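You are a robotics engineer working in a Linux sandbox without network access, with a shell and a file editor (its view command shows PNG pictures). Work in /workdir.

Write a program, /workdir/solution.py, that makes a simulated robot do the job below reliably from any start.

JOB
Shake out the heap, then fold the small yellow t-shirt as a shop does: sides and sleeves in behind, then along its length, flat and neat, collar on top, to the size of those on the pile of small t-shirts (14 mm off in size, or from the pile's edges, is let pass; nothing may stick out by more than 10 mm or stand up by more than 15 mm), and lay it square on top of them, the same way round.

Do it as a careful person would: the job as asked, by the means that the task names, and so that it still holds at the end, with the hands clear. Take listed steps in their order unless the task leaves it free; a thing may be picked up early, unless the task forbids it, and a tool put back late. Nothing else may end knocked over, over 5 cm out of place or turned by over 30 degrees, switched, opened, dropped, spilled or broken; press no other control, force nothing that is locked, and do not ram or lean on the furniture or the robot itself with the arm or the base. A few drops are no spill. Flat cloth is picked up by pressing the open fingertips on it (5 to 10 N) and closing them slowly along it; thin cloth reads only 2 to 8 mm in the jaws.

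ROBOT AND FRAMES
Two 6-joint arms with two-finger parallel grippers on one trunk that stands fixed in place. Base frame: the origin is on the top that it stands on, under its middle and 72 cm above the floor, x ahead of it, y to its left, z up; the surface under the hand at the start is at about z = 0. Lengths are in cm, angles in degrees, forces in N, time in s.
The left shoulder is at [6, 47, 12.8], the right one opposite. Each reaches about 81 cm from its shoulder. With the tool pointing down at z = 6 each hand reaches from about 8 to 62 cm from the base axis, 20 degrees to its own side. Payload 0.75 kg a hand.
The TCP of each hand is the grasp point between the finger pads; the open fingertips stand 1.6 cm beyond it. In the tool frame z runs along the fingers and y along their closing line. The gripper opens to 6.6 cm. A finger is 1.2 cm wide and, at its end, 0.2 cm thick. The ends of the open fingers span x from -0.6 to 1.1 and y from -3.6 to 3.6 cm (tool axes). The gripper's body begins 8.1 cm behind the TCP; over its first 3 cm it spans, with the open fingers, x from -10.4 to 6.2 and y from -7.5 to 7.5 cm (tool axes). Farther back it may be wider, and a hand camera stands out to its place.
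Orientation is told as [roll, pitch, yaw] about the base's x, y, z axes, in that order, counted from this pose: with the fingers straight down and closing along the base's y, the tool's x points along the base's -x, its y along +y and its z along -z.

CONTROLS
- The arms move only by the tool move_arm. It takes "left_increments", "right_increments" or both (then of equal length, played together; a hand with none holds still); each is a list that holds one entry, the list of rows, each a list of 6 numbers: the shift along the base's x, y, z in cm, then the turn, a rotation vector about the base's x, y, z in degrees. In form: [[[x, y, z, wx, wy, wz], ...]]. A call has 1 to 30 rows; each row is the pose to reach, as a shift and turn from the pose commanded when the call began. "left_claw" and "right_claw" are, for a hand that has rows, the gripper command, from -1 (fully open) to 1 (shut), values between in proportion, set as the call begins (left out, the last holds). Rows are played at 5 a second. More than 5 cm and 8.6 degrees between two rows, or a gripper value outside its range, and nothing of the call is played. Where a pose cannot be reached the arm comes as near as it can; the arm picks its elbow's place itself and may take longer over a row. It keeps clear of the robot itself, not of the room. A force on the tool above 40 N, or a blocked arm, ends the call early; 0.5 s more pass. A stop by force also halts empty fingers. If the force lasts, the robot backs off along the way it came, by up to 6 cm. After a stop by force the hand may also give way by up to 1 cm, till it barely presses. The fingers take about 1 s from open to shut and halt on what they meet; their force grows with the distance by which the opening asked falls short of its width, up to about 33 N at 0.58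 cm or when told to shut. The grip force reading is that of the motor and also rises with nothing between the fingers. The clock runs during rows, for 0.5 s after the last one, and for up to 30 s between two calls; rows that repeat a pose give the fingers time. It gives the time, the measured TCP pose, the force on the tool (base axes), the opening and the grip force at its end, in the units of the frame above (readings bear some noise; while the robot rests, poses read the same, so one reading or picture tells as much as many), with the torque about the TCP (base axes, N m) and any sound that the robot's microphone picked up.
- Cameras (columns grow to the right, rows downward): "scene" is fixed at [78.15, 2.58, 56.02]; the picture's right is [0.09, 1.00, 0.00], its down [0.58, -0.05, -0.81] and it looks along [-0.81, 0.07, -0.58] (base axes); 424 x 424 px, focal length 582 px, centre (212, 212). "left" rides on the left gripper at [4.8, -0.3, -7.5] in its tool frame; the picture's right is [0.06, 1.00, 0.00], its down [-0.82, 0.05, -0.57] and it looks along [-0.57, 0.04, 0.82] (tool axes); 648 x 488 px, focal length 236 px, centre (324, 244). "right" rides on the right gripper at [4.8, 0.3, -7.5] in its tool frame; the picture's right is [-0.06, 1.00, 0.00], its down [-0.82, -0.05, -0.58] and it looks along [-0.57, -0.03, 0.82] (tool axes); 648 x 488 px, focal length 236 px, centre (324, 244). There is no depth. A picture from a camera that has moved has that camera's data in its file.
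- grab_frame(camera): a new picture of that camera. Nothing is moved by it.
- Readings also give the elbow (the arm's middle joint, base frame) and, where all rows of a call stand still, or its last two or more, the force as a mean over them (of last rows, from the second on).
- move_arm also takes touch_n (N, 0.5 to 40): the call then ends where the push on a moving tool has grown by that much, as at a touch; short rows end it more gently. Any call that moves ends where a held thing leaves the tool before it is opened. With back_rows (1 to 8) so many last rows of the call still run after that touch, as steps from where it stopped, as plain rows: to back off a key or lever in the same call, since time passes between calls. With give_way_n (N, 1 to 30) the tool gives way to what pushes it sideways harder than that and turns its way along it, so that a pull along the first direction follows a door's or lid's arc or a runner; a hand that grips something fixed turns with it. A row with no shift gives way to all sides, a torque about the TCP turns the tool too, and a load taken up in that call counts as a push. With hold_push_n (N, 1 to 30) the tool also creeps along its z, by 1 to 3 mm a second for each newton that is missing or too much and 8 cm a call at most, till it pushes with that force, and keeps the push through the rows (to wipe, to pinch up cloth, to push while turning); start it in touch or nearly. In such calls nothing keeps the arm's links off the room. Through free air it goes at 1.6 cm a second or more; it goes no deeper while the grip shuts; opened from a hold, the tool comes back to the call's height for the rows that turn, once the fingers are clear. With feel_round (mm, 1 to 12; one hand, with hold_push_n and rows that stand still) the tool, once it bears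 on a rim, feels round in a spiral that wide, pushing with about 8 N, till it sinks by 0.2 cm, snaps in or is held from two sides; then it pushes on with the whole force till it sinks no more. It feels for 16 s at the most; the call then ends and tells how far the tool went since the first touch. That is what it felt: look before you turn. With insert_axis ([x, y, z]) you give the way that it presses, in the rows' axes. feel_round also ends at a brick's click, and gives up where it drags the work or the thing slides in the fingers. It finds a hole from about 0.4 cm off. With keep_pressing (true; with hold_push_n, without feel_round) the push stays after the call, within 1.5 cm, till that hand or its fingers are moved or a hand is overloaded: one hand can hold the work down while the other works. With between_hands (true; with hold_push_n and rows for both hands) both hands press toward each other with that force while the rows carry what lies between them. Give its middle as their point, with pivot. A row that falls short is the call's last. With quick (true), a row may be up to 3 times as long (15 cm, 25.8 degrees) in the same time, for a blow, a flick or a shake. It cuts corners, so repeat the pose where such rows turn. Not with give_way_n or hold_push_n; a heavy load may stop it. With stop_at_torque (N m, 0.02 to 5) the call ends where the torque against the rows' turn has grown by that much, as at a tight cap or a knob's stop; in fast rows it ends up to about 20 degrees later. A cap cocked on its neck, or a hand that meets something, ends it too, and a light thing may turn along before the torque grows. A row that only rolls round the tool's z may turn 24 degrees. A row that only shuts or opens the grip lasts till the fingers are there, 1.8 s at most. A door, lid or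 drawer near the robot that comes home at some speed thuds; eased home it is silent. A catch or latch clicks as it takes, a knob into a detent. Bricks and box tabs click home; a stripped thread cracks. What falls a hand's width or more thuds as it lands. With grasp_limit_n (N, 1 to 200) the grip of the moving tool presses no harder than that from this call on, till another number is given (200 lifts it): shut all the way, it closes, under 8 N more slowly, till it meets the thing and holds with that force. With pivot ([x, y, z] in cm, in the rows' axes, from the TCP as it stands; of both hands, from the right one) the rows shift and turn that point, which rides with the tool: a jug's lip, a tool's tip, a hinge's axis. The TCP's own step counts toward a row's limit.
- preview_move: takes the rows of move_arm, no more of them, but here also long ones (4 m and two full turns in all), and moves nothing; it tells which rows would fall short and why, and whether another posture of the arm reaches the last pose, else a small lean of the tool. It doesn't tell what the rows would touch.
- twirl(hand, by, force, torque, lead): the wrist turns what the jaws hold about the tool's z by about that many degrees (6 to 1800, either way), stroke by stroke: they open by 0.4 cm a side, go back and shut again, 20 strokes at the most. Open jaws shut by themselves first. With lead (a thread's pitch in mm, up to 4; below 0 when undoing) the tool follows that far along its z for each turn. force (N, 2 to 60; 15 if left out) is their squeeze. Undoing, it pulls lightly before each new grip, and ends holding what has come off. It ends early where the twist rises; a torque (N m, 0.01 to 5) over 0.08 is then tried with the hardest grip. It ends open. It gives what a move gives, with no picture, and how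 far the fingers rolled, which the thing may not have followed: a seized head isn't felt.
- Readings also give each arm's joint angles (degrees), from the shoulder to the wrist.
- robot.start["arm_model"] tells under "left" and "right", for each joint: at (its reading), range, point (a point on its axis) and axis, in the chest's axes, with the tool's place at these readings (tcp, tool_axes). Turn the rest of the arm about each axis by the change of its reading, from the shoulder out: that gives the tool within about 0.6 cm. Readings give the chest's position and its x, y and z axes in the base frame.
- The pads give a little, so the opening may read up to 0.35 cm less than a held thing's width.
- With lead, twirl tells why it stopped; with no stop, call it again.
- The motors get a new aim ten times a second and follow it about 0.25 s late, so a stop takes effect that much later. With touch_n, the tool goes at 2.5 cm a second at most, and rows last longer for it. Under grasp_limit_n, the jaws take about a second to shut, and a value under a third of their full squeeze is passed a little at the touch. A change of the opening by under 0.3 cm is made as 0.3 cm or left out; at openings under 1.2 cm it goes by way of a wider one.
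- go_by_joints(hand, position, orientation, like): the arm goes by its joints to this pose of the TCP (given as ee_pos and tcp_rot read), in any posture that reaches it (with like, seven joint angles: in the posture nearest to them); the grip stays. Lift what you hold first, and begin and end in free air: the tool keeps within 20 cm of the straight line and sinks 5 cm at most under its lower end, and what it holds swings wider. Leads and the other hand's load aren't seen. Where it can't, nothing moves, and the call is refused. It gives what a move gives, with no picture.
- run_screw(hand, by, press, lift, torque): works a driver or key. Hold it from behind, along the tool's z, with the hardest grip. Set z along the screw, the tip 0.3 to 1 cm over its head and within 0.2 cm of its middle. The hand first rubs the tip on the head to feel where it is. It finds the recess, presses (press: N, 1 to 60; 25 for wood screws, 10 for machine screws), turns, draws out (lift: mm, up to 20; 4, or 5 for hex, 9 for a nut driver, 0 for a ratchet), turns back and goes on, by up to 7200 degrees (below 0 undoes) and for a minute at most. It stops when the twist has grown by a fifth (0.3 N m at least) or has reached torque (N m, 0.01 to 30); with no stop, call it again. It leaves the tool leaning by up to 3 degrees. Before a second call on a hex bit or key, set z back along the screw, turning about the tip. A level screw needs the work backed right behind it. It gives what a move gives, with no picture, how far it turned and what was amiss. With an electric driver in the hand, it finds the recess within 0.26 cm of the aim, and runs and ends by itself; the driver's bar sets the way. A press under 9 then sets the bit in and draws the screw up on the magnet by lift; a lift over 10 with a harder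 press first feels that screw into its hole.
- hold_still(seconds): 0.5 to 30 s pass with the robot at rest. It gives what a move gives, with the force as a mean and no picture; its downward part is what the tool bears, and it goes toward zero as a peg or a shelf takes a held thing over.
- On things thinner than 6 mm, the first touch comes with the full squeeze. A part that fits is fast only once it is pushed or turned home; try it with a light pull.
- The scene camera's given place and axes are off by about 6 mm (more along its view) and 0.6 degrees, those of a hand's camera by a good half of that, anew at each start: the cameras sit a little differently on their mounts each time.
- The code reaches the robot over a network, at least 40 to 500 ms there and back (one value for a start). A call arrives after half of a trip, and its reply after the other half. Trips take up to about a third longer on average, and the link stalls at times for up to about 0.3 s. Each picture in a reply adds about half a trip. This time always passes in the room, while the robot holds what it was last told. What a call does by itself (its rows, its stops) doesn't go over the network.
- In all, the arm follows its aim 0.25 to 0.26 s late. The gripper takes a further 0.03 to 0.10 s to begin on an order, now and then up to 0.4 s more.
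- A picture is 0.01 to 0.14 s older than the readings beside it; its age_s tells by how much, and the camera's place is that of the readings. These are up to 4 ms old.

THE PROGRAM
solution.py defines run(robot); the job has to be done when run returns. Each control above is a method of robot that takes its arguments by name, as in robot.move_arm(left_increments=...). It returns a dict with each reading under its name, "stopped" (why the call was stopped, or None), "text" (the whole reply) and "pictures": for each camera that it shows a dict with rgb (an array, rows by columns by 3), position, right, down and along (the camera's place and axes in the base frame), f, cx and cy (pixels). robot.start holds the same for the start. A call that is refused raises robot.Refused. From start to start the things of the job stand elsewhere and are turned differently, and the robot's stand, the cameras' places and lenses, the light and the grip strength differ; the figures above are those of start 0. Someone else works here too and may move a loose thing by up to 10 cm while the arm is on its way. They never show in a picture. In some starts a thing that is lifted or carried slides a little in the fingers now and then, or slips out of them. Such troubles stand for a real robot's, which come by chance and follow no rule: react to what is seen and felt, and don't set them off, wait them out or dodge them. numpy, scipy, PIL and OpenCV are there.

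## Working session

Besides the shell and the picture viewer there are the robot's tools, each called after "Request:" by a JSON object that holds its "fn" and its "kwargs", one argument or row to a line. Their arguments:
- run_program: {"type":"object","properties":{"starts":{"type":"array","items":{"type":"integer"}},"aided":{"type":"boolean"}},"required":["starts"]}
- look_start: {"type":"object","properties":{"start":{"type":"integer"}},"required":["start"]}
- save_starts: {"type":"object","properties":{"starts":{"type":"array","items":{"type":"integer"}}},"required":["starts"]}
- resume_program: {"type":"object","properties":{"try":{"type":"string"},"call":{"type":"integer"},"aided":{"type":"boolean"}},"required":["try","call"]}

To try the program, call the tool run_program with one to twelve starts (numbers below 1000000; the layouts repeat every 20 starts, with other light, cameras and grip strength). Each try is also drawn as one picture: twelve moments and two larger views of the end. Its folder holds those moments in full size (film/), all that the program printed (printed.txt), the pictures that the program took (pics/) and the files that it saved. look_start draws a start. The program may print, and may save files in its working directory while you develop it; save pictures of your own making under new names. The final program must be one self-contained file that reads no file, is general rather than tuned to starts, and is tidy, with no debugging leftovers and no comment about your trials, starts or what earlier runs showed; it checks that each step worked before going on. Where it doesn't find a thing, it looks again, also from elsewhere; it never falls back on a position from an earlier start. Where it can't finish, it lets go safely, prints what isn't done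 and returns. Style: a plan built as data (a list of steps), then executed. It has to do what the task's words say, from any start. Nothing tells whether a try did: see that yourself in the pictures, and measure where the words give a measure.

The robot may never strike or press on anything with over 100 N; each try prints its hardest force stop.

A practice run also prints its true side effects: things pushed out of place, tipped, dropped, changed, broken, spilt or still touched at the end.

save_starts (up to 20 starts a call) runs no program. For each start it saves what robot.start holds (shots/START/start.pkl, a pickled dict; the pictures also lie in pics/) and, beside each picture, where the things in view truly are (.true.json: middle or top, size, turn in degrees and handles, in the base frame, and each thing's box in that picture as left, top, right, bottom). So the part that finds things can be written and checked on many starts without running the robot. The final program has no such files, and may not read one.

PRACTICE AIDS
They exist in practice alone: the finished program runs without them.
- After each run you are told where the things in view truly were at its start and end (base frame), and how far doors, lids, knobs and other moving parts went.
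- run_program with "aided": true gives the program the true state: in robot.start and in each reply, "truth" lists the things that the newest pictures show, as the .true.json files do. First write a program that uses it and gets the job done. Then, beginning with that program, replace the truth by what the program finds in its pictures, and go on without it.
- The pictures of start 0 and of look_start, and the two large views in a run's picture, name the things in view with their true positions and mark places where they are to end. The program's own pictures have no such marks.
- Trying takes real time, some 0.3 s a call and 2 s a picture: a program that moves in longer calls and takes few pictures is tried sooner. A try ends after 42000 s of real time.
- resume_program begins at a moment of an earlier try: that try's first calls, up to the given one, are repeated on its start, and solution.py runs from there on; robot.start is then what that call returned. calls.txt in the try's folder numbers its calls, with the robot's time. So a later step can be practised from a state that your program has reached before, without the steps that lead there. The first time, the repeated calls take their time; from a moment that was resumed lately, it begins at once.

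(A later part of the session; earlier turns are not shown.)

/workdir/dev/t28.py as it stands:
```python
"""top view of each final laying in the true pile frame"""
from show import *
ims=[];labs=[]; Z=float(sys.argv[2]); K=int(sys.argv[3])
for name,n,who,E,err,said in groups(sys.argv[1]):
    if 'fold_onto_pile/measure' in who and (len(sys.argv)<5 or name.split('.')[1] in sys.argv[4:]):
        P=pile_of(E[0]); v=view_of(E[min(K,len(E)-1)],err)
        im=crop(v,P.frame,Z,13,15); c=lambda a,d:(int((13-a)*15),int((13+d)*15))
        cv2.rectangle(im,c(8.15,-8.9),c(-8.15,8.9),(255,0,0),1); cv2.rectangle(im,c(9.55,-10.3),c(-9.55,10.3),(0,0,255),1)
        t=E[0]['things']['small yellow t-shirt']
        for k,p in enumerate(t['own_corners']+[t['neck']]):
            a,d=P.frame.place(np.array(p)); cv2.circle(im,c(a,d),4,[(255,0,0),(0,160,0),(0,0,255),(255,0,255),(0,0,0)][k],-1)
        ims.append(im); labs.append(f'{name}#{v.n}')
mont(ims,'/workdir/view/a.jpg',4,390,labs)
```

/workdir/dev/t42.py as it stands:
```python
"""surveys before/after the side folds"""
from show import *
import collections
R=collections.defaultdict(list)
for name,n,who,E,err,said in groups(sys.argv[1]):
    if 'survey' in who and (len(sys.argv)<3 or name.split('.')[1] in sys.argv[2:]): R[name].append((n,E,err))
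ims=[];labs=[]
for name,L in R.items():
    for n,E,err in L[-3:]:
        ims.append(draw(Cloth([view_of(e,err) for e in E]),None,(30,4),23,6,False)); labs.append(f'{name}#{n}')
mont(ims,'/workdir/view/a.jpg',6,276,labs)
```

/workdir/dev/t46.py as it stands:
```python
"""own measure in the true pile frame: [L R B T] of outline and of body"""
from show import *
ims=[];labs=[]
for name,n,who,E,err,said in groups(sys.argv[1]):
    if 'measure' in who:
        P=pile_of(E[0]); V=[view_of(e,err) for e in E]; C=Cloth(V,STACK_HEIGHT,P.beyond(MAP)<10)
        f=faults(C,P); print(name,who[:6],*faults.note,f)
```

```bash
cd /workdir/dev; export OMP_NUM_THREADS=1; for d in ../runs/015*; do echo "== $d $(grep -o 'real=[0-9]*' $d/trace.txt | tail -1)"; grep '>>' $d/trace.txt | grep 'variant\|did\|setback\|state\|timeout\|crash\|pat\|box' | cut -c6-150 | tr '\n' ';'; echo; done; python3 mk.py 015 >/dev/null; python3 t46.py 015 | cut -c1-120; python3 t28.py 015 5.5 0
```

```text
== ../runs/015_start100 real=4173
variant (12, 0.4, {-1: (6.9, 6.2), 1: (7.1, 5.9)});state 0.17 0.25 False None 316;did (ends) 36;state 0.53 0.67 False None 0;did swap;state 0.45 0.68 False None 93;did hem;state 0.58 0.89 False None 13;did hem;state 0.56 0.89 True True 19;did (ends) 36;state 0.51 0.64 False None 64;did hem;state 0.64 0.86 True True 7;timeout;
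== ../runs/015_start103 real=4502
variant (12, 0.4, {-1: (6.7, 6.2), 1: (6.7, 5.9)});state 0.18 0.25 False None 302;did (ends) 36;state 0.54 0.7 False None -3;did swap;state 0.46 0.74 False None 95;did hem;state 0.57 0.83 True True 16;box [[0.1, 1.0, 0.5, 0.4], [-1.2, 0.2, 0.1, -0.1]] [1.1 1.2 1.4 1.3] [6.9 8.1] -1 top 8.3 ['sticks out by 14 mm'];timeout;
== ../runs/015_start104 real=4559
variant (12, 1.4, {-1: (6.9, 6.2), 1: (7.1, 5.9)});state 0.19 0.25 False None 343;did (ends) 36;state 0.52 0.67 False None 0;did swap;state 0.41 0.67 False None 94;did hem;state 0.7 0.91 True True 12;box [[1.3, 0.4, 0.0, 0.8], [-0.1, -0.5, -0.1, 0.2]] [1.7 1.3 1.4 0.9] [6.4 7.3] 0 top 7.5 ['is 17 mm off in size', 'sticks out by 14 mm'];timeout;
== ../runs/015_start105 real=4261
variant (12, 1.4, {-1: (6.7, 6.2), 1: (6.7, 5.9)});state 0.18 0.26 False None 182;did (ends) 36;state 0.48 0.71 False None 5;did hem;state 0.64 0.91 True True 11;box [[-0.0, 0.8, -0.0, 0.4], [-0.6, 0.1, -0.2, -0.2]] [0.7 0.8 0.7 0.9] [6.8 7.6] -1 top 7.8 [];box [[0.1, 0.6, -0.0, 0.0], [-0.5, -0.1, -0.2, -0.3]] [0.8 0.6 0.6 0.9] [6.7 7.5] -1 top 7.8 [];pat 7.6 [27.3, -28.1, 5.5];pat 7.5 [27.2, -28.1, 5.5];pat 7.4 [27.2, -28.2, 5.5];box [[0.1, 0.7, 0.0, 0.3], [-0.6, -0.1, -0.1, -0.1]] [0.8 0.7 0.7 0.6] [6.5 7.1] -1 top 7.4 [];
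== ../runs/015_start109 real=4503
variant (17, 0.4, {-1: (6.9, 6.2), 1: (7.1, 5.9)});state 0.18 0.26 False None 190;did (ends) 36;state 0.47 0.78 False None 5;did hem;state 0.69 0.93 True True 12;box [[-0.7, 1.5, 0.8, 0.8], [-1.1, 0.6, 0.5, 0.1]] [1.6 1.5 1.  0.9] [6.9 7.8] 1 top 7.9 ['is 16 mm off in size', "is 15 mm off the pile's edge"];box [[-0.4, 1.3, 0.7, 1.1], [-1.2, 0.6, 0.4, 0.2]] [1.9 1.3 1.  0.8] [6.9 7.7] 3 top 7.9 ['is 19 mm off in size'];pat 7.6 [30.2, -25.2, 5.5];pat 7.6 [30.2, -25.2, 5.4];pat 7.6 [30.2, -25.2, 5.3];box [[-0.4, 1.4, 0.6, 1.4], [-1.2, 0.8, 0.3, 0.3]] [2.  1.4 0.7 0.8] [6.4 7.2] 1 top 7.6 ['is 20 mm off in size'];
== ../runs/015_start111 real=4256
variant (17, 0.4, {-1: (6.7, 6.2), 1: (6.7, 5.9)});state 0.17 0.26 False None 171;did (ends) 36;state 0.45 0.81 False None 4;did hem;state 0.7 0.94 True True 10;box [[-0.1, -0.6, 0.2, 0.7], [-0.9, -1.1, -0.2, -0.1]] [1.9 1.1 0.9 1.1] [7.1 8.2] -1 top 8.0 ['is 19 mm off in size'];box [[0.2, -1.0, 0.1, 0.2], [-0.7, -1.2, -0.3, -0.2]] [1.9 1.2 0.7 1. ] [7.  8.1] 2 top 7.9 ['is 19 mm off in size'];pat 7.7 [36.5, -29.8, 5.5];pat 7.6 [36.5, -29.8, 5.4];pat 7.5 [36.4, -29.8, 5.4];box [[0.2, -0.6, 0.1, 0.4], [-0.8, -0.9, -0.3, -0.2]] [1.7 0.9 0.9 0.6] [6.8 7.4] 1 top 7.5 ['is 17 mm off in size'];
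== ../runs/015_start112 real=4508
variant (17, 1.4, {-1: (6.9, 6.2), 1: (7.1, 5.9)});state 0.19 0.24 False None 203;setback shake the the cloth is not in the fingers;state 0.19 0.26 False None 64;did (ends) 36;state 0.46 0.68 False None 216;did (ends) 36;state 0.38 0.64 False None 354;did hem;state 0.73 0.95 True True 12;box [[0.8, -0.3, 0.5, 0.7], [-0.2, -0.4, 0.2, -0.1]] [1.2 0.8 0.8 1. ] [6.9 7.9] 2 top 7.5 [];timeout;
== ../runs/015_start113 real=4452
variant (17, 1.4, {-1: (6.7, 6.2), 1: (6.7, 5.9)});state 0.17 0.24 False None 72;did (ends) 36;state 0.56 0.7 False None 357;did swap;state 0.44 0.66 False None 99;did hem;state 0.86 0.98 True True 14;box [[0.7, -0.7, 0.2, 0.7], [-0.5, -1.3, -0.2, -0.1]] [1.7 1.3 1.  1.3] [6.8 8.1] 2 top 8.1 ['is 17 mm off in size'];box [[0.7, -1.0, 0.4, 0.9], [-0.3, -1.3, -0.1, 0.1]] [1.7 1.3 0.9 1.3] [6.7 8. ] 1 top 8.1 ['is 17 mm off in size'];pat 7.4 [35.2, -40.6, 5.4];pat 7.2 [35.2, -40.6, 5.3];pat 7.2 [35.1, -40.7, 5.3];box [[0.6, -0.4, 0.6, 0.9], [-0.2, -0.7, 0.0, -0.0]] [1.5 0.9 1.  0.5] [6.5 6.9] -2 top 7.2 ['is 15 mm off in size'];
== ../runs/015_start114 real=4515
variant (22, 0.4, {-1: (6.9, 6.2), 1: (7.1, 5.9)});state 0.18 0.25 False None 119;did (ends) 36;state 0.53 0.7 False None -3;did swap;state 0.49 0.75 False None 90;did hem;state 0.75 0.96 True True 15;box [[-0.1, 1.1, 0.4, 0.6], [-0.7, -0.5, 0.2, -0.2]] [1.2 1.1 1.6 1.4] [7.1 8.5] 1 top 8.3 ['sticks out by 16 mm'];box [[0.2, 0.6, 0.7, 0.7], [-0.5, -0.6, 0.3, -0.3]] [1.4 0.7 1.4 1.3] [7.2 8.5] 2 top 8.3 ['sticks out by 14 mm'];timeout;
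== ../runs/015_start115 real=4506
variant (22, 0.4, {-1: (6.7, 6.2), 1: (6.7, 5.9)});state 0.18 0.25 False None 347;did (ends) 36;state 0.52 0.67 False None -2;did swap;state 0.43 0.66 False None 93;did hem;state 0.87 0.96 True True 12;box [[-0.1, 0.4, 0.3, 0.7], [-0.7, -0.6, 0.0, 0.0]] [1.3 0.7 1.1 1.3] [6.6 7.9] 1 top 8.1 ['sticks out by 11 mm'];timeout;
== ../runs/015_start116 real=4501
variant (22, 1.4, {-1: (6.9, 6.2), 1: (7.1, 5.9)});state 0.18 0.26 False None 305;did (ends) 36;state 0.53 0.69 False None 0;did swap;state 0.41 0.73 False None 89;did hem;state 0.71 0.94 True True 17;box [[-0.0, -0.3, -0.4, 0.8], [-0.9, -0.8, -0.5, 0.2]] [1.7 0.9 0.9 1.2] [7.  8.2] 0 top 8.1 ['is 17 mm off in size'];box [[-0.1, -0.4, -0.4, 1.1], [-1.1, -0.9, -0.6, 0.3]] [2.  1.1 1.  1.2] [7.1 8.3] 0 top 8.1 ['is 20 mm off in size'];pat 7.6 [33.3, -31.2, 5.4];pat 7.4 [33.3, -31.3, 5.4];pat 7.4 [33.1, -31.3, 5.4];timeout;
== ../runs/015_start119 real=4038
variant (22, 1.4, {-1: (6.7, 6.2), 1: (6.7, 5.9)});state 0.19 0.26 False None 228;did (ends) 36;state 0.48 0.72 False None 7;did hem;state 0.7 0.95 True True 11;box [[-0.0, 1.6, 0.2, 0.6], [-0.7, 0.3, -0.1, -0.2]] [1.6 1.6 1.4 0.9] [7.1 8. ] 1 top 8.1 ['is 16 mm off in size', "is 16 mm off the pile's edge;box [[-0.1, 1.6, 0.2, 0.7], [-0.6, 0.3, -0.1, -0.2]] [1.5 1.6 1.4 1. ] [7. 8.] 0 top 8.0 ['is 15 mm off in size', "is 16 mm off the pile's edge",;pat 7.7 [28.1, -33.9, 5.5];pat 7.7 [28.0, -33.9, 5.5];pat 7.5 [28.0, -33.9, 5.5];box [[-0.4, 1.6, 0.2, 0.8], [-0.8, 0.7, -0.0, -0.1]] [1.2 1.6 0.9 0.8] [6.6 7.4] -1 top 7.5 ["is 16 mm off the pile's edge"];
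15.103 fold_o [[0.3, 0.8, -0.0, 0.9], [-1.0, 0.0, -0.5, 0.4]] [1.1 1.  1.4 1.3] [6.9 8.1] -1 ['sticks out by 14 mm']
15.104 fold_o [[1.3, 0.4, -0.9, 1.7], [-0.1, -0.5, -1.0, 1.1]] [1.7 1.7 1.4 0.9] [6.4 7.3] 0 ['is 17 mm off in size', "i
15.105 fold_o [[0.1, 0.6, -0.6, 1.0], [-0.5, -0.1, -0.7, 0.4]] [0.8 1.  0.7 0.8] [6.8 7.6] -2 []
15.105 pat/re [[0.1, 0.7, -0.6, 0.6], [-0.5, -0.0, -0.7, 0.3]] [0.7 0.7 0.6 0.9] [6.7 7.6] -1 []
15.105 pat/re [[0.0, 0.8, -0.6, 1.0], [-0.7, 0.0, -0.8, 0.5]] [0.8 1.  0.7 0.6] [6.5 7.2] -1 []
15.109 fold_o [[-0.9, 1.7, 0.8, 0.8], [-1.2, 0.7, 0.4, 0.2]] [1.6 1.7 1.  0.9] [6.9 7.8] 0 ['is 16 mm off in size', "is 
15.109 pat/re [[-0.8, 1.6, 0.7, 0.9], [-1.1, 0.5, 0.4, 0.3]] [1.6 1.6 1.  0.8] [6.9 7.7] -1 ['is 16 mm off in size', "is
15.109 pat/re [[-0.7, 1.7, 0.7, 1.1], [-1.1, 0.7, 0.3, 0.4]] [1.8 1.7 0.8 0.8] [6.4 7.2] -2 ['is 18 mm off in size', "is
15.111 fold_o [[-0.4, -0.4, 0.1, 0.9], [-1.0, -1.0, -0.4, 0.1]] [1.9 1.  0.9 1.1] [7.1 8.2] -2 ['is 19 mm off in size']
15.111 pat/re [[-0.3, -0.5, 0.0, 0.4], [-0.9, -1.0, -0.5, 0.0]] [1.9 1.  0.7 1. ] [7.  8.1] 0 ['is 19 mm off in size']
15.111 pat/re [[-0.3, -0.2, -0.0, 0.5], [-1.0, -0.7, -0.5, 0.1]] [1.7 1.  0.9 0.6] [6.8 7.3] -1 ['is 17 mm off in size']
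15.112 fold_o [[0.9, -0.5, 0.4, 0.8], [0.1, -0.6, 0.1, 0.0]] [1.2 0.9 0.7 1. ] [6.9 7.9] 1 []
15.113 fold_o [[1.1, -1.1, 0.3, 0.5], [-0.0, -1.7, -0.1, -0.2]] [1.7 1.7 1.  1.3] [6.8 8.1] 2 ['is 17 mm off in size', "
15.113 pat/re [[0.9, -1.1, 0.4, 0.7], [-0.2, -1.5, 0.0, -0.1]] [1.7 1.5 1.  1.3] [6.7 8. ] 2 ['is 17 mm off in size', "i
15.113 pat/re [[0.8, -0.6, 0.5, 0.8], [-0.2, -0.8, 0.0, -0.0]] [1.3 0.8 1.  0.5] [6.5 6.9] -1 []
15.114 fold_o [[-0.2, 1.1, 0.5, 0.6], [-0.7, -0.4, 0.2, -0.3]] [1.2 1.1 1.6 1.4] [7.1 8.5] 0 ['sticks out by 16 mm']
15.114 pat/re [[-0.4, 1.3, 0.5, 0.5], [-0.9, -0.2, 0.2, -0.3]] [1.1 1.3 1.4 1.3] [7.2 8.5] -1 ['sticks out by 14 mm']
15.115 fold_o [[-0.3, 0.6, 0.1, 0.8], [-0.8, -0.6, -0.1, 0.1]] [1.4 0.8 1.2 1.4] [6.6 7.9] -1 ['sticks out by 12 mm']
15.115 pat/re [[-0.2, -0.2, 0.1, 0.8], [-0.8, -1.1, -0.1, -0.2]] [1.9 1.1 0.9 1.3] [6.2 7.5] -3 ['is 19 mm off in size']
15.116 fold_o [[-0.1, -0.2, -1.0, 1.5], [-1.1, -0.7, -1.2, 0.9]] [1.7 1.5 0.9 1.2] [7.  8.2] 0 ['is 17 mm off in size', 
15.116 pat/re [[0.2, -0.7, -0.9, 1.6], [-0.8, -1.2, -1.1, 0.8]] [2.  1.6 1.  1.2] [7.1 8.2] 0 ['is 20 mm off in size', "
15.119 fold_o [[0.2, 1.4, 0.0, 0.7], [-0.5, 0.1, -0.2, -0.1]] [1.6 1.4 1.4 0.9] [7.1 8. ] 2 ['is 16 mm off in size', 'st
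15.119 pat/re [[0.2, 1.4, 0.0, 0.8], [-0.5, 0.1, -0.4, 0.1]] [1.6 1.4 1.4 1. ] [7. 8.] 1 ['is 16 mm off in size', 'stick
15.119 pat/re [[-0.2, 1.4, -0.2, 1.0], [-0.7, 0.6, -0.4, 0.3]] [1.2 1.4 0.9 0.8] [6.6 7.4] 1 []
```

View /workdir/view/a.jpg

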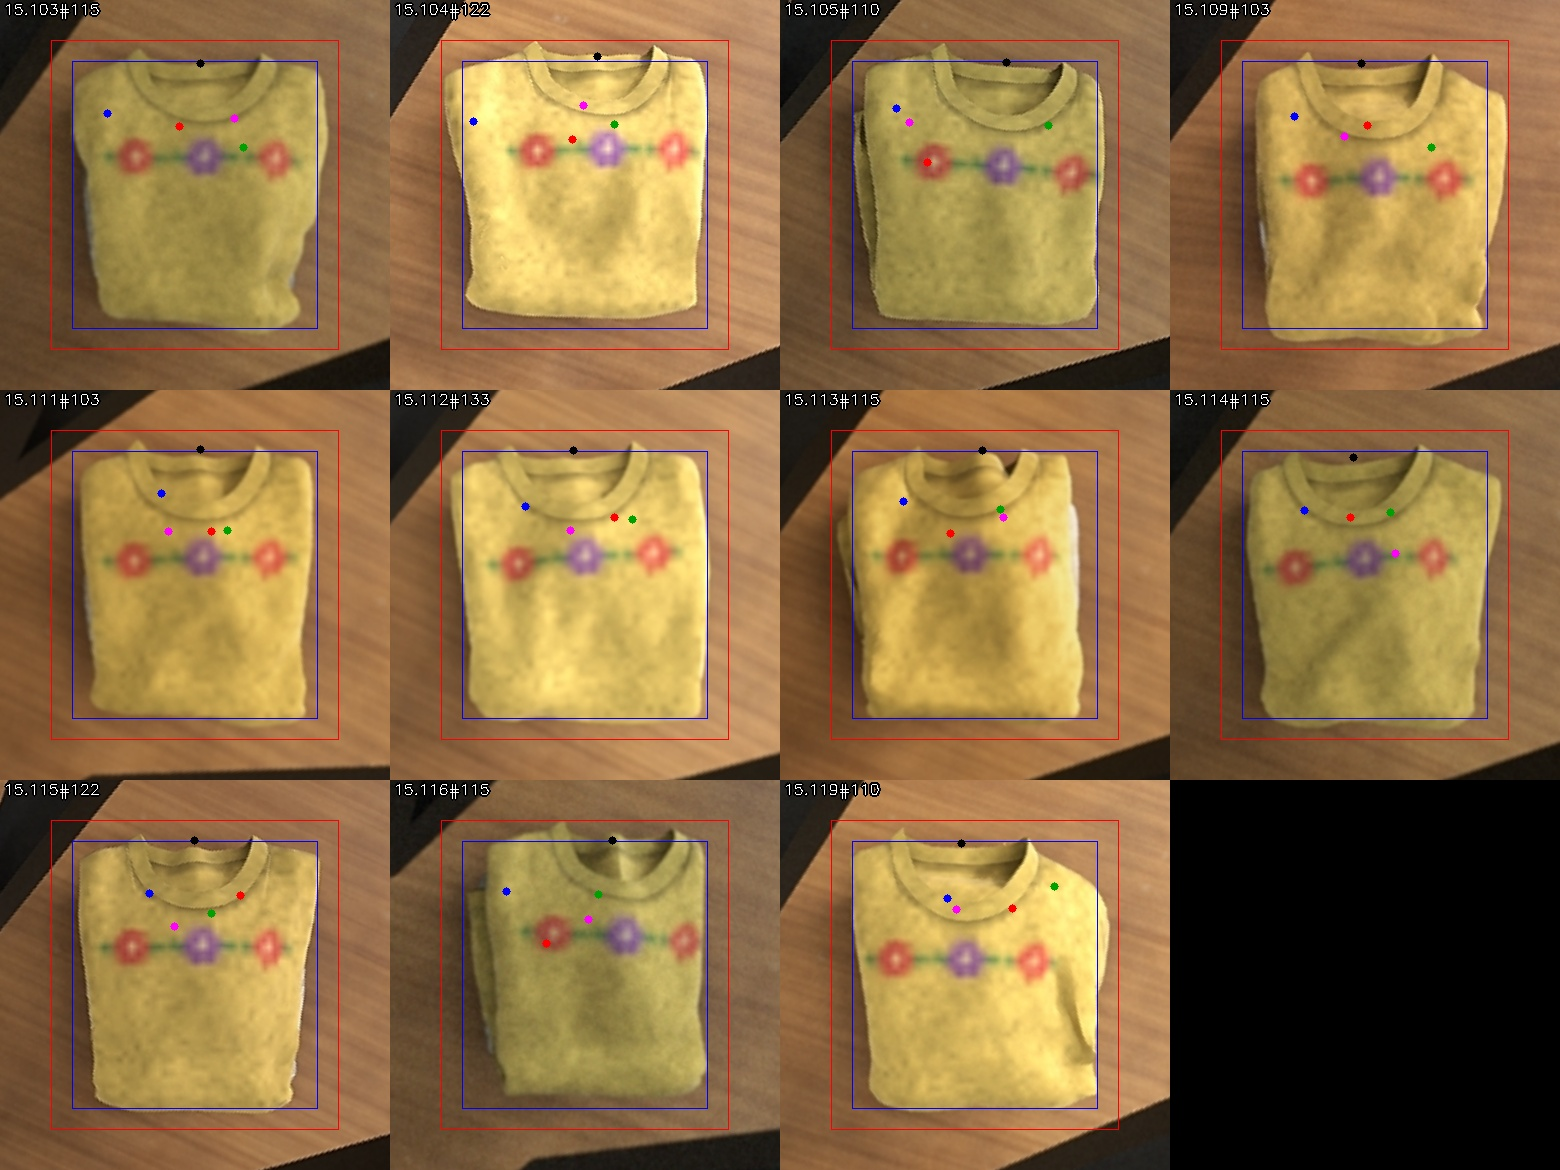

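```bash
cd /workdir/dev; export OMP_NUM_THREADS=1; python3 t42.py 015; python3 t29.py 015 | grep -v 'aim\|box' | awk '/^==/{print;k=0;next}{k++; if(k==3||k==5||k==6||k==7||k==8||k==10)print}' | cut -c1-170
```

```text
== 015_start103 variant (12, 0.4, {-1: (6.7, 6.2), 1: (6.7, 5.9)}) [[-7.3, -7.4, -7.3, -7.4, -7.7], [7.1, 7.2, 7.3, 7.5, 8.0]] 2.6
  # 96 span  9.2 z  0.5 dz  0.4 lean  21  21 yaw  -3  -3 gap 0.75 0.59 |   5.0  13.8 |  -3.7  12.8 |   4.5   7.9 |  -1.5   8.3 |   0.3  14.8
  # 98 span  8.6 z 22.0 dz -0.4 lean  37  33 yaw  -5  -6 gap 0.69 0.58 |   3.5  14.4 |  -2.3  12.3 |   1.7  11.4 |  -2.2  11.1 |  -0.7  15.2
  #102 span  9.3 z 18.9 dz -1.6 lean  35  32 yaw   2   2 gap 0.69 0.58 |   2.8  14.8 |  -2.8  11.8 |   1.3  11.1 |  -2.5  11.7 |  -2.7  14.8
  #104 span 10.1 z 18.8 dz  1.5 lean  33  32 yaw  -0  -0 gap 0.69 0.58 |   6.2  13.5 |  -2.9  13.4 |   1.5  12.3 |  -1.7  11.3 |   1.2  15.2
  #106 span  9.8 z 14.9 dz  0.2 lean  33  32 yaw  -1  -0 gap 0.69 0.58 |   5.7  11.6 |  -2.8  10.8 |   1.2  10.9 |  -2.3  10.9 |  -0.3  15.2
  #110 span  9.8 z  5.7 dz -0.5 lean  31  33 yaw   1   2 gap 0.70 0.56 |   6.3  11.1 |  -3.0   9.2 |   1.4  10.5 |  -2.2  11.1 |   0.1  14.6
== 015_start104 variant (12, 1.4, {-1: (6.9, 6.2), 1: (7.1, 5.9)}) [[-7.2, -7.4, -7.5, -7.6, -7.6], [7.5, 7.4, 7.4, 7.7, 8.0]] 2.6
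  #103 span  9.3 z  0.7 dz  0.1 lean  21  21 yaw  -1  -2 gap 0.68 0.72 |   5.7  13.3 |  -3.0  13.8 |  -0.1   5.8 |  -0.3   7.9 |  -0.5  14.6
  #105 span  9.6 z 22.0 dz -0.2 lean  38  33 yaw  -3  -3 gap 0.64 0.72 |   5.1  13.7 |  -1.2  13.4 |   1.0  11.1 |  -0.7  10.0 |  -1.2  15.5
  #109 span 10.5 z 19.7 dz  0.0 lean  32  33 yaw  -1  -1 gap 0.64 0.72 |   6.4  13.5 |  -1.9  13.7 |   1.3  11.1 |  -0.8  10.4 |  -0.8  15.6
  #111 span 10.6 z 17.8 dz -0.4 lean  32  32 yaw   0   1 gap 0.64 0.72 |   6.2  13.8 |  -2.2  13.5 |   0.9  11.1 |  -1.0  11.4 |  -1.5  15.4
  #113 span 10.8 z 14.0 dz -1.2 lean  31  32 yaw  -2  -1 gap 0.64 0.72 |   6.2  10.1 |  -2.5  10.4 |   0.3  10.0 |  -1.6  11.2 |  -2.7  14.8
  #117 span 11.1 z  5.8 dz -0.4 lean  31  33 yaw   1   2 gap 0.64 0.68 |   7.7   9.9 |  -1.6  10.1 |   1.2   9.1 |   0.5  11.3 |  -0.3  14.6
== 015_start105 variant (12, 1.4, {-1: (6.7, 6.2), 1: (6.7, 5.9)}) [[-7.5, -7.5, -7.4, -7.2, -7.6], [7.5, 7.5, 7.2, 7.7, 8.4]] 2.9
  # 91 span  9.4 z  0.6 dz  0.3 lean  21  21 yaw  -8  -9 gap 0.59 0.67 |   6.0  13.0 |  -2.6  13.2 |   1.0   8.2 |   4.4   8.3 |  -1.7  14.7
  # 93 span  9.7 z 22.3 dz -0.6 lean  33  33 yaw  -1  -1 gap 0.59 0.64 |   2.7  13.7 |  -4.9  13.3 |   1.8   9.6 |   3.2  11.7 |  -3.7  14.5
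  # 97 span 10.5 z 19.0 dz -1.9 lean  31  32 yaw  -1  -1 gap 0.59 0.64 |   2.2  14.3 |  -5.4  12.6 |   1.6   9.1 |   3.3  12.4 |  -4.5  13.8
  # 99 span 10.8 z 17.8 dz  0.3 lean  32  32 yaw   1   1 gap 0.59 0.64 |   4.7  13.3 |  -4.3  13.8 |   3.2   9.2 |   4.5  11.4 |  -2.3  15.1
  #101 span 11.0 z 14.7 dz  0.2 lean  33  32 yaw  -3  -3 gap 0.59 0.64 |   4.4  11.4 |  -4.5  10.7 |   2.8   9.2 |   3.9  10.8 |  -2.4  15.2
  #105 span 10.9 z  5.6 dz -0.4 lean  31  33 yaw   1   2 gap 0.59 0.64 |   5.3  11.4 |  -4.5  10.5 |   3.4   7.7 |   4.6  10.6 |  -1.9  14.6
== 015_start109 variant (17, 0.4, {-1: (6.9, 6.2), 1: (7.1, 5.9)}) [[-7.6, -7.8, -7.6, -7.5, -7.4], [7.8, 7.6, 7.7, 8.3, 8.8]] 3.1
  # 84 span 10.1 z  0.6 dz  0.4 lean  21  21 yaw  -1  -1 gap 0.72 0.39 |   6.2  13.5 |  -1.2  12.8 |   1.2   7.8 |   2.6   8.1 |   0.7  14.5
  # 86 span  9.5 z 22.2 dz -0.8 lean  44  38 yaw  -2  -2 gap 0.70 0.38 |   3.2  13.8 |  -1.9  12.8 |   0.8  11.4 |   1.0   9.9 |  -0.4  15.7
  # 90 span 10.2 z 20.1 dz -0.0 lean  42  37 yaw   1   1 gap 0.70 0.38 |   4.5  13.5 |  -1.9  13.1 |   1.4  11.4 |   1.5   9.8 |   1.0  15.6
  # 92 span 10.6 z 17.4 dz -1.1 lean  41  37 yaw   1   1 gap 0.70 0.38 |   4.6  13.2 |  -3.0  12.7 |  -0.1  11.3 |   0.9  10.1 |  -0.5  15.7
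  # 94 span 10.5 z 13.6 dz -0.1 lean  36  36 yaw  -4  -3 gap 0.70 0.38 |   4.6  10.5 |  -3.1   9.7 |  -0.2  10.3 |   1.3  10.0 |   0.2  15.5
  # 98 span 10.6 z  6.5 dz  1.0 lean  38  37 yaw   0  -0 gap 0.70 0.38 |   5.2  11.4 |  -3.9   9.6 |   0.4  11.0 |   1.8  10.2 |   0.8  15.2
== 015_start111 variant (17, 0.4, {-1: (6.7, 6.2), 1: (6.7, 5.9)}) [[-7.7, -7.6, -7.4, -7.3, -7.7], [7.5, 7.5, 7.3, 7.1, 7.3]] 3.0
  # 84 span  9.4 z  0.6 dz  0.4 lean  21  21 yaw  -4  -4 gap 0.66 0.63 |   5.2  13.3 |  -1.6  13.3 |  -2.0   6.3 |   1.2   8.7 |  -0.1  14.6
  # 86 span  9.4 z 22.4 dz -1.3 lean  38  38 yaw  -6  -7 gap 0.63 0.59 |   1.2  14.5 |  -1.9  12.8 |  -1.4  11.1 |  -0.1   9.4 |  -2.9  15.0
  # 90 span  9.5 z 18.7 dz -0.5 lean  36  37 yaw  -1  -1 gap 0.63 0.59 |   1.9  14.2 |  -1.9  13.2 |  -1.1  11.4 |   0.6   9.6 |  -1.7  15.3
  # 92 span  9.8 z 17.7 dz  0.1 lean  37  37 yaw   2   2 gap 0.63 0.59 |   1.7  13.6 |  -1.7  13.4 |  -0.8  11.7 |   1.1   9.8 |  -0.5  15.3
  # 94 span  9.7 z 14.7 dz -0.1 lean  37  37 yaw  -2  -1 gap 0.63 0.59 |   1.7  11.2 |  -1.4  10.4 |  -0.8  10.2 |   1.4   9.4 |  -1.1  15.3
  # 98 span 10.2 z  5.8 dz -0.5 lean  36  39 yaw   2   2 gap 0.63 0.59 |   2.8  12.2 |  -1.6   9.8 |  -0.7   9.9 |   2.2   9.6 |   0.5  15.0
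== 015_start112 variant (17, 1.4, {-1: (6.9, 6.2), 1: (7.1, 5.9)}) [[-8.0, -8.1, -8.1, -8.2, -8.4], [8.2, 8.0, 7.9, 7.8, 7.9]] 2.5
  #114 span 10.5 z  0.4 dz  0.6 lean  21  21 yaw  -2  -3 gap 0.70 0.79 |   4.3  12.9 |  -2.8  12.7 |  -5.2   9.3 |   1.2   8.0 |   0.5  14.7
  #116 span 11.1 z 22.4 dz -0.8 lean  38  38 yaw  -2  -2 gap 0.67 0.77 |   2.5  13.1 |  -3.3  12.1 |  -2.2  11.0 |  -0.6  10.1 |  -0.2  15.0
  #120 span 11.5 z 19.7 dz -0.5 lean  37  38 yaw  -0  -0 gap 0.67 0.77 |   2.9  13.0 |  -3.3  12.1 |  -2.0  11.1 |  -0.4  10.1 |   0.2  15.0
  #122 span 11.8 z 17.7 dz -0.5 lean  36  37 yaw   0   1 gap 0.67 0.77 |   2.9  13.0 |  -3.6  12.2 |  -2.1  11.2 |  -0.3  10.2 |   0.1  14.9
  #124 span 12.1 z 14.3 dz  0.6 lean  38  36 yaw  -1  -1 gap 0.67 0.77 |   3.5  10.4 |  -3.2  10.4 |  -2.1  10.4 |   0.8   9.9 |   0.9  14.9
  #128 span 12.1 z  5.7 dz -0.5 lean  36  38 yaw   1   1 gap 0.67 0.77 |   4.2  11.2 |  -2.9  10.5 |  -1.7  10.6 |   1.1   9.7 |   1.1  15.1
== 015_start113 variant (17, 1.4, {-1: (6.7, 6.2), 1: (6.7, 5.9)}) [[-7.6, -7.5, -7.5, -7.5, -7.7], [7.4, 7.2, 7.3, 7.6, 8.0]] 2.8
  # 96 span  9.3 z  0.6 dz  0.0 lean  21  21 yaw  -0  -1 gap 0.73 0.63 |   3.6  13.8 |  -3.8  13.0 |   2.4   8.1 |  -0.7   8.3 |   0.1  15.0
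  # 98 span  9.6 z 22.5 dz -0.7 lean  38  38 yaw  -3  -3 gap 0.66 0.59 |   2.3  14.2 |  -2.1  12.8 |   0.2  10.0 |  -2.6   8.6 |  -2.1  15.2
  #102 span 10.2 z 19.2 dz -1.9 lean  36  38 yaw  -1  -0 gap 0.66 0.59 |   2.4  14.9 |  -2.9  12.4 |  -0.3   9.7 |  -2.9   9.6 |  -3.6  14.7
  #104 span 10.4 z 17.4 dz  0.6 lean  37  37 yaw   1   1 gap 0.66 0.59 |   3.5  13.3 |  -2.1  13.3 |   0.6  10.5 |  -1.6  10.6 |  -0.2  15.2
  #106 span 10.5 z 14.7 dz -0.2 lean  37  37 yaw  -2  -1 gap 0.66 0.59 |   3.4  11.2 |  -2.1  10.5 |   0.7   9.8 |  -2.1  10.4 |  -0.9  15.1
  #110 span 11.0 z  5.6 dz -0.2 lean  35  38 yaw   3   3 gap 0.66 0.59 |   4.7  11.6 |  -1.5  11.2 |   1.7   9.6 |  -1.8  10.6 |  -0.2  15.1
== 015_start114 variant (22, 0.4, {-1: (6.9, 6.2), 1: (7.1, 5.9)}) [[-8.4, -8.3, -7.8, -7.6, -7.5], [7.9, 8.1, 8.0, 8.3, 8.8]] 2.9
  # 96 span 10.4 z  0.6 dz  0.3 lean  21  21 yaw  -1  -1 gap 0.75 0.64 |   5.6  13.3 |  -3.2  12.8 |   2.2   8.8 |  -1.7   8.0 |   0.4  14.8
  # 98 span 10.1 z 22.3 dz -1.0 lean  43  43 yaw  -1  -2 gap 0.67 0.60 |   2.5  13.8 |  -1.0  12.0 |   1.1  11.2 |  -1.7   8.2 |  -0.4  15.1
  #102 span 10.5 z 19.8 dz -0.7 lean  42  42 yaw  -1  -0 gap 0.67 0.60 |   2.8  13.7 |  -1.1  12.2 |   0.9  11.3 |  -1.8   8.4 |   0.1  15.1
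  #104 span 10.8 z 17.8 dz -0.1 lean  41  42 yaw   0   1 gap 0.67 0.60 |   3.6  13.4 |  -1.2  12.5 |   0.9  11.6 |  -1.6   8.5 |   0.9  15.0
  #106 span 10.8 z 14.3 dz  0.7 lean  42  42 yaw  -2  -2 gap 0.67 0.60 |   3.4  10.7 |  -1.5  10.8 |   1.0  10.7 |  -1.8   8.2 |   0.8  14.9
  #110 span 11.1 z  5.8 dz -0.7 lean  40  43 yaw   2   3 gap 0.68 0.50 |   4.6  11.1 |  -1.1  11.0 |   1.6  10.7 |  -1.6   8.4 |   1.4  14.9
== 015_start115 variant (22, 0.4, {-1: (6.7, 6.2), 1: (6.7, 5.9)}) [[-7.9, -9.5, -7.5, -7.4, -7.5], [7.6, 7.5, 7.1, 7.2, 7.4]] 2.5
  #103 span  9.3 z  0.7 dz  0.0 lean  21  21 yaw  -1  -2 gap 0.61 0.69 |   4.1  13.6 |  -0.9  12.7 |  -8.7   7.4 |   1.8   7.8 |   0.6  14.3
  #105 span  8.6 z 22.3 dz -1.3 lean  43  43 yaw  -2  -3 gap 0.59 0.64 |   2.4  14.0 |  -1.5  12.6 |  -3.2  12.3 |   0.1   9.4 |  -1.6  15.4
  #109 span  9.3 z 19.4 dz -1.0 lean  41  42 yaw   1   2 gap 0.59 0.64 |   3.0  13.8 |  -1.6  12.9 |  -3.3  12.6 |   0.1   9.7 |  -0.7  15.4
  #111 span  9.7 z 17.8 dz -0.5 lean  41  42 yaw  -0   0 gap 0.59 0.64 |   3.8  13.7 |  -1.3  13.1 |  -3.1  12.8 |   0.6  10.0 |   0.3  15.5
  #113 span 10.0 z 14.1 dz  0.8 lean  42  42 yaw  -0   0 gap 0.59 0.62 |   4.0  10.8 |  -0.6   9.8 |  -2.6  10.4 |   1.5   9.1 |   1.3  15.1
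  #117 span 10.0 z  5.6 dz -0.4 lean  42  42 yaw   1   1 gap 0.59 0.64 |   3.9  11.4 |  -0.4  10.4 |  -2.2  11.7 |   2.0   9.2 |   1.1  15.0
== 015_start116 variant (22, 1.4, {-1: (6.9, 6.2), 1: (7.1, 5.9)}) [[-7.3, -7.1, -7.1, -7.3, -7.7], [7.5, 7.4, 7.0, 7.1, 7.4]] 2.7
  # 96 span  8.8 z  0.5 dz  0.4 lean  21  21 yaw  -8  -8 gap 0.64 0.66 |   5.6  13.0 |  -0.3  14.0 |   1.2   7.0 |  -0.5   8.0 |  -1.2  14.0
  # 98 span  8.9 z 22.4 dz -0.6 lean  43  43 yaw  -4  -4 gap 0.62 0.64 |   2.6  13.7 |  -0.9  12.9 |   1.1   9.8 |  -0.8   8.6 |  -3.8  14.0
  #102 span  9.5 z 19.0 dz -2.0 lean  41  42 yaw  -2  -1 gap 0.62 0.64 |   2.7  14.3 |  -1.9  12.4 |   0.8   9.6 |  -1.2   8.4 |  -4.9  13.3
  #104 span 10.0 z 17.6 dz  0.5 lean  41  42 yaw   1   2 gap 0.62 0.64 |   4.3  13.2 |  -0.5  13.5 |   2.3   9.8 |  -0.1   9.4 |  -1.8  14.5
  #106 span 10.4 z 14.3 dz  0.5 lean  43  42 yaw   0   1 gap 0.60 0.64 |   4.5   9.9 |  -0.2  10.7 |   2.7   9.1 |   0.3   8.8 |  -1.5  14.3
  #110 span 10.8 z  6.1 dz  0.0 lean  42  42 yaw   1   0 gap 0.60 0.64 |   6.0  10.9 |  -0.2  10.9 |   3.4   7.4 |   0.6   8.9 |  -1.0  14.2
== 015_start119 variant (22, 1.4, {-1: (6.7, 6.2), 1: (6.7, 5.9)}) [[-8.1, -8.0, -7.7, -7.6, -7.6], [7.6, 7.5, 7.5, 7.4, 8.0]] 3.5
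  # 91 span  9.9 z  0.6 dz  0.2 lean  21  21 yaw  -0  -1 gap 0.59 0.44 |   4.5  14.0 |  -5.3  13.0 |  -0.2   7.2 |   2.3   8.7 |   0.9  14.6
  # 93 span 10.5 z 22.4 dz -0.7 lean  43  43 yaw  -2  -3 gap 0.55 0.42 |   1.9  14.1 |  -4.7  12.8 |  -2.8   9.9 |  -0.3  11.3 |  -0.7  15.1
  # 97 span 11.0 z 19.7 dz -0.9 lean  42  42 yaw   0   0 gap 0.55 0.42 |   2.0  14.2 |  -4.7  12.8 |  -2.6   9.9 |  -0.0  11.4 |  -0.6  15.2
  # 99 span 11.3 z 17.6 dz -0.9 lean  41  42 yaw   1   1 gap 0.55 0.42 |   2.1  13.5 |  -4.7  12.8 |  -2.6   9.9 |  -0.0  11.4 |  -0.6  15.2
  #101 span 11.4 z 13.9 dz  0.6 lean  42  42 yaw  -5  -3 gap 0.55 0.42 |   1.6  10.4 |  -5.4  10.6 |  -2.5   9.5 |   1.0  10.1 |   0.5  15.0
  #105 span 11.6 z  5.7 dz -0.7 lean  41  42 yaw   2   2 gap 0.55 0.42 |   2.0  10.9 |  -5.1  12.0 |  -2.3  10.4 |   1.4  10.4 |   1.0  14.9
```

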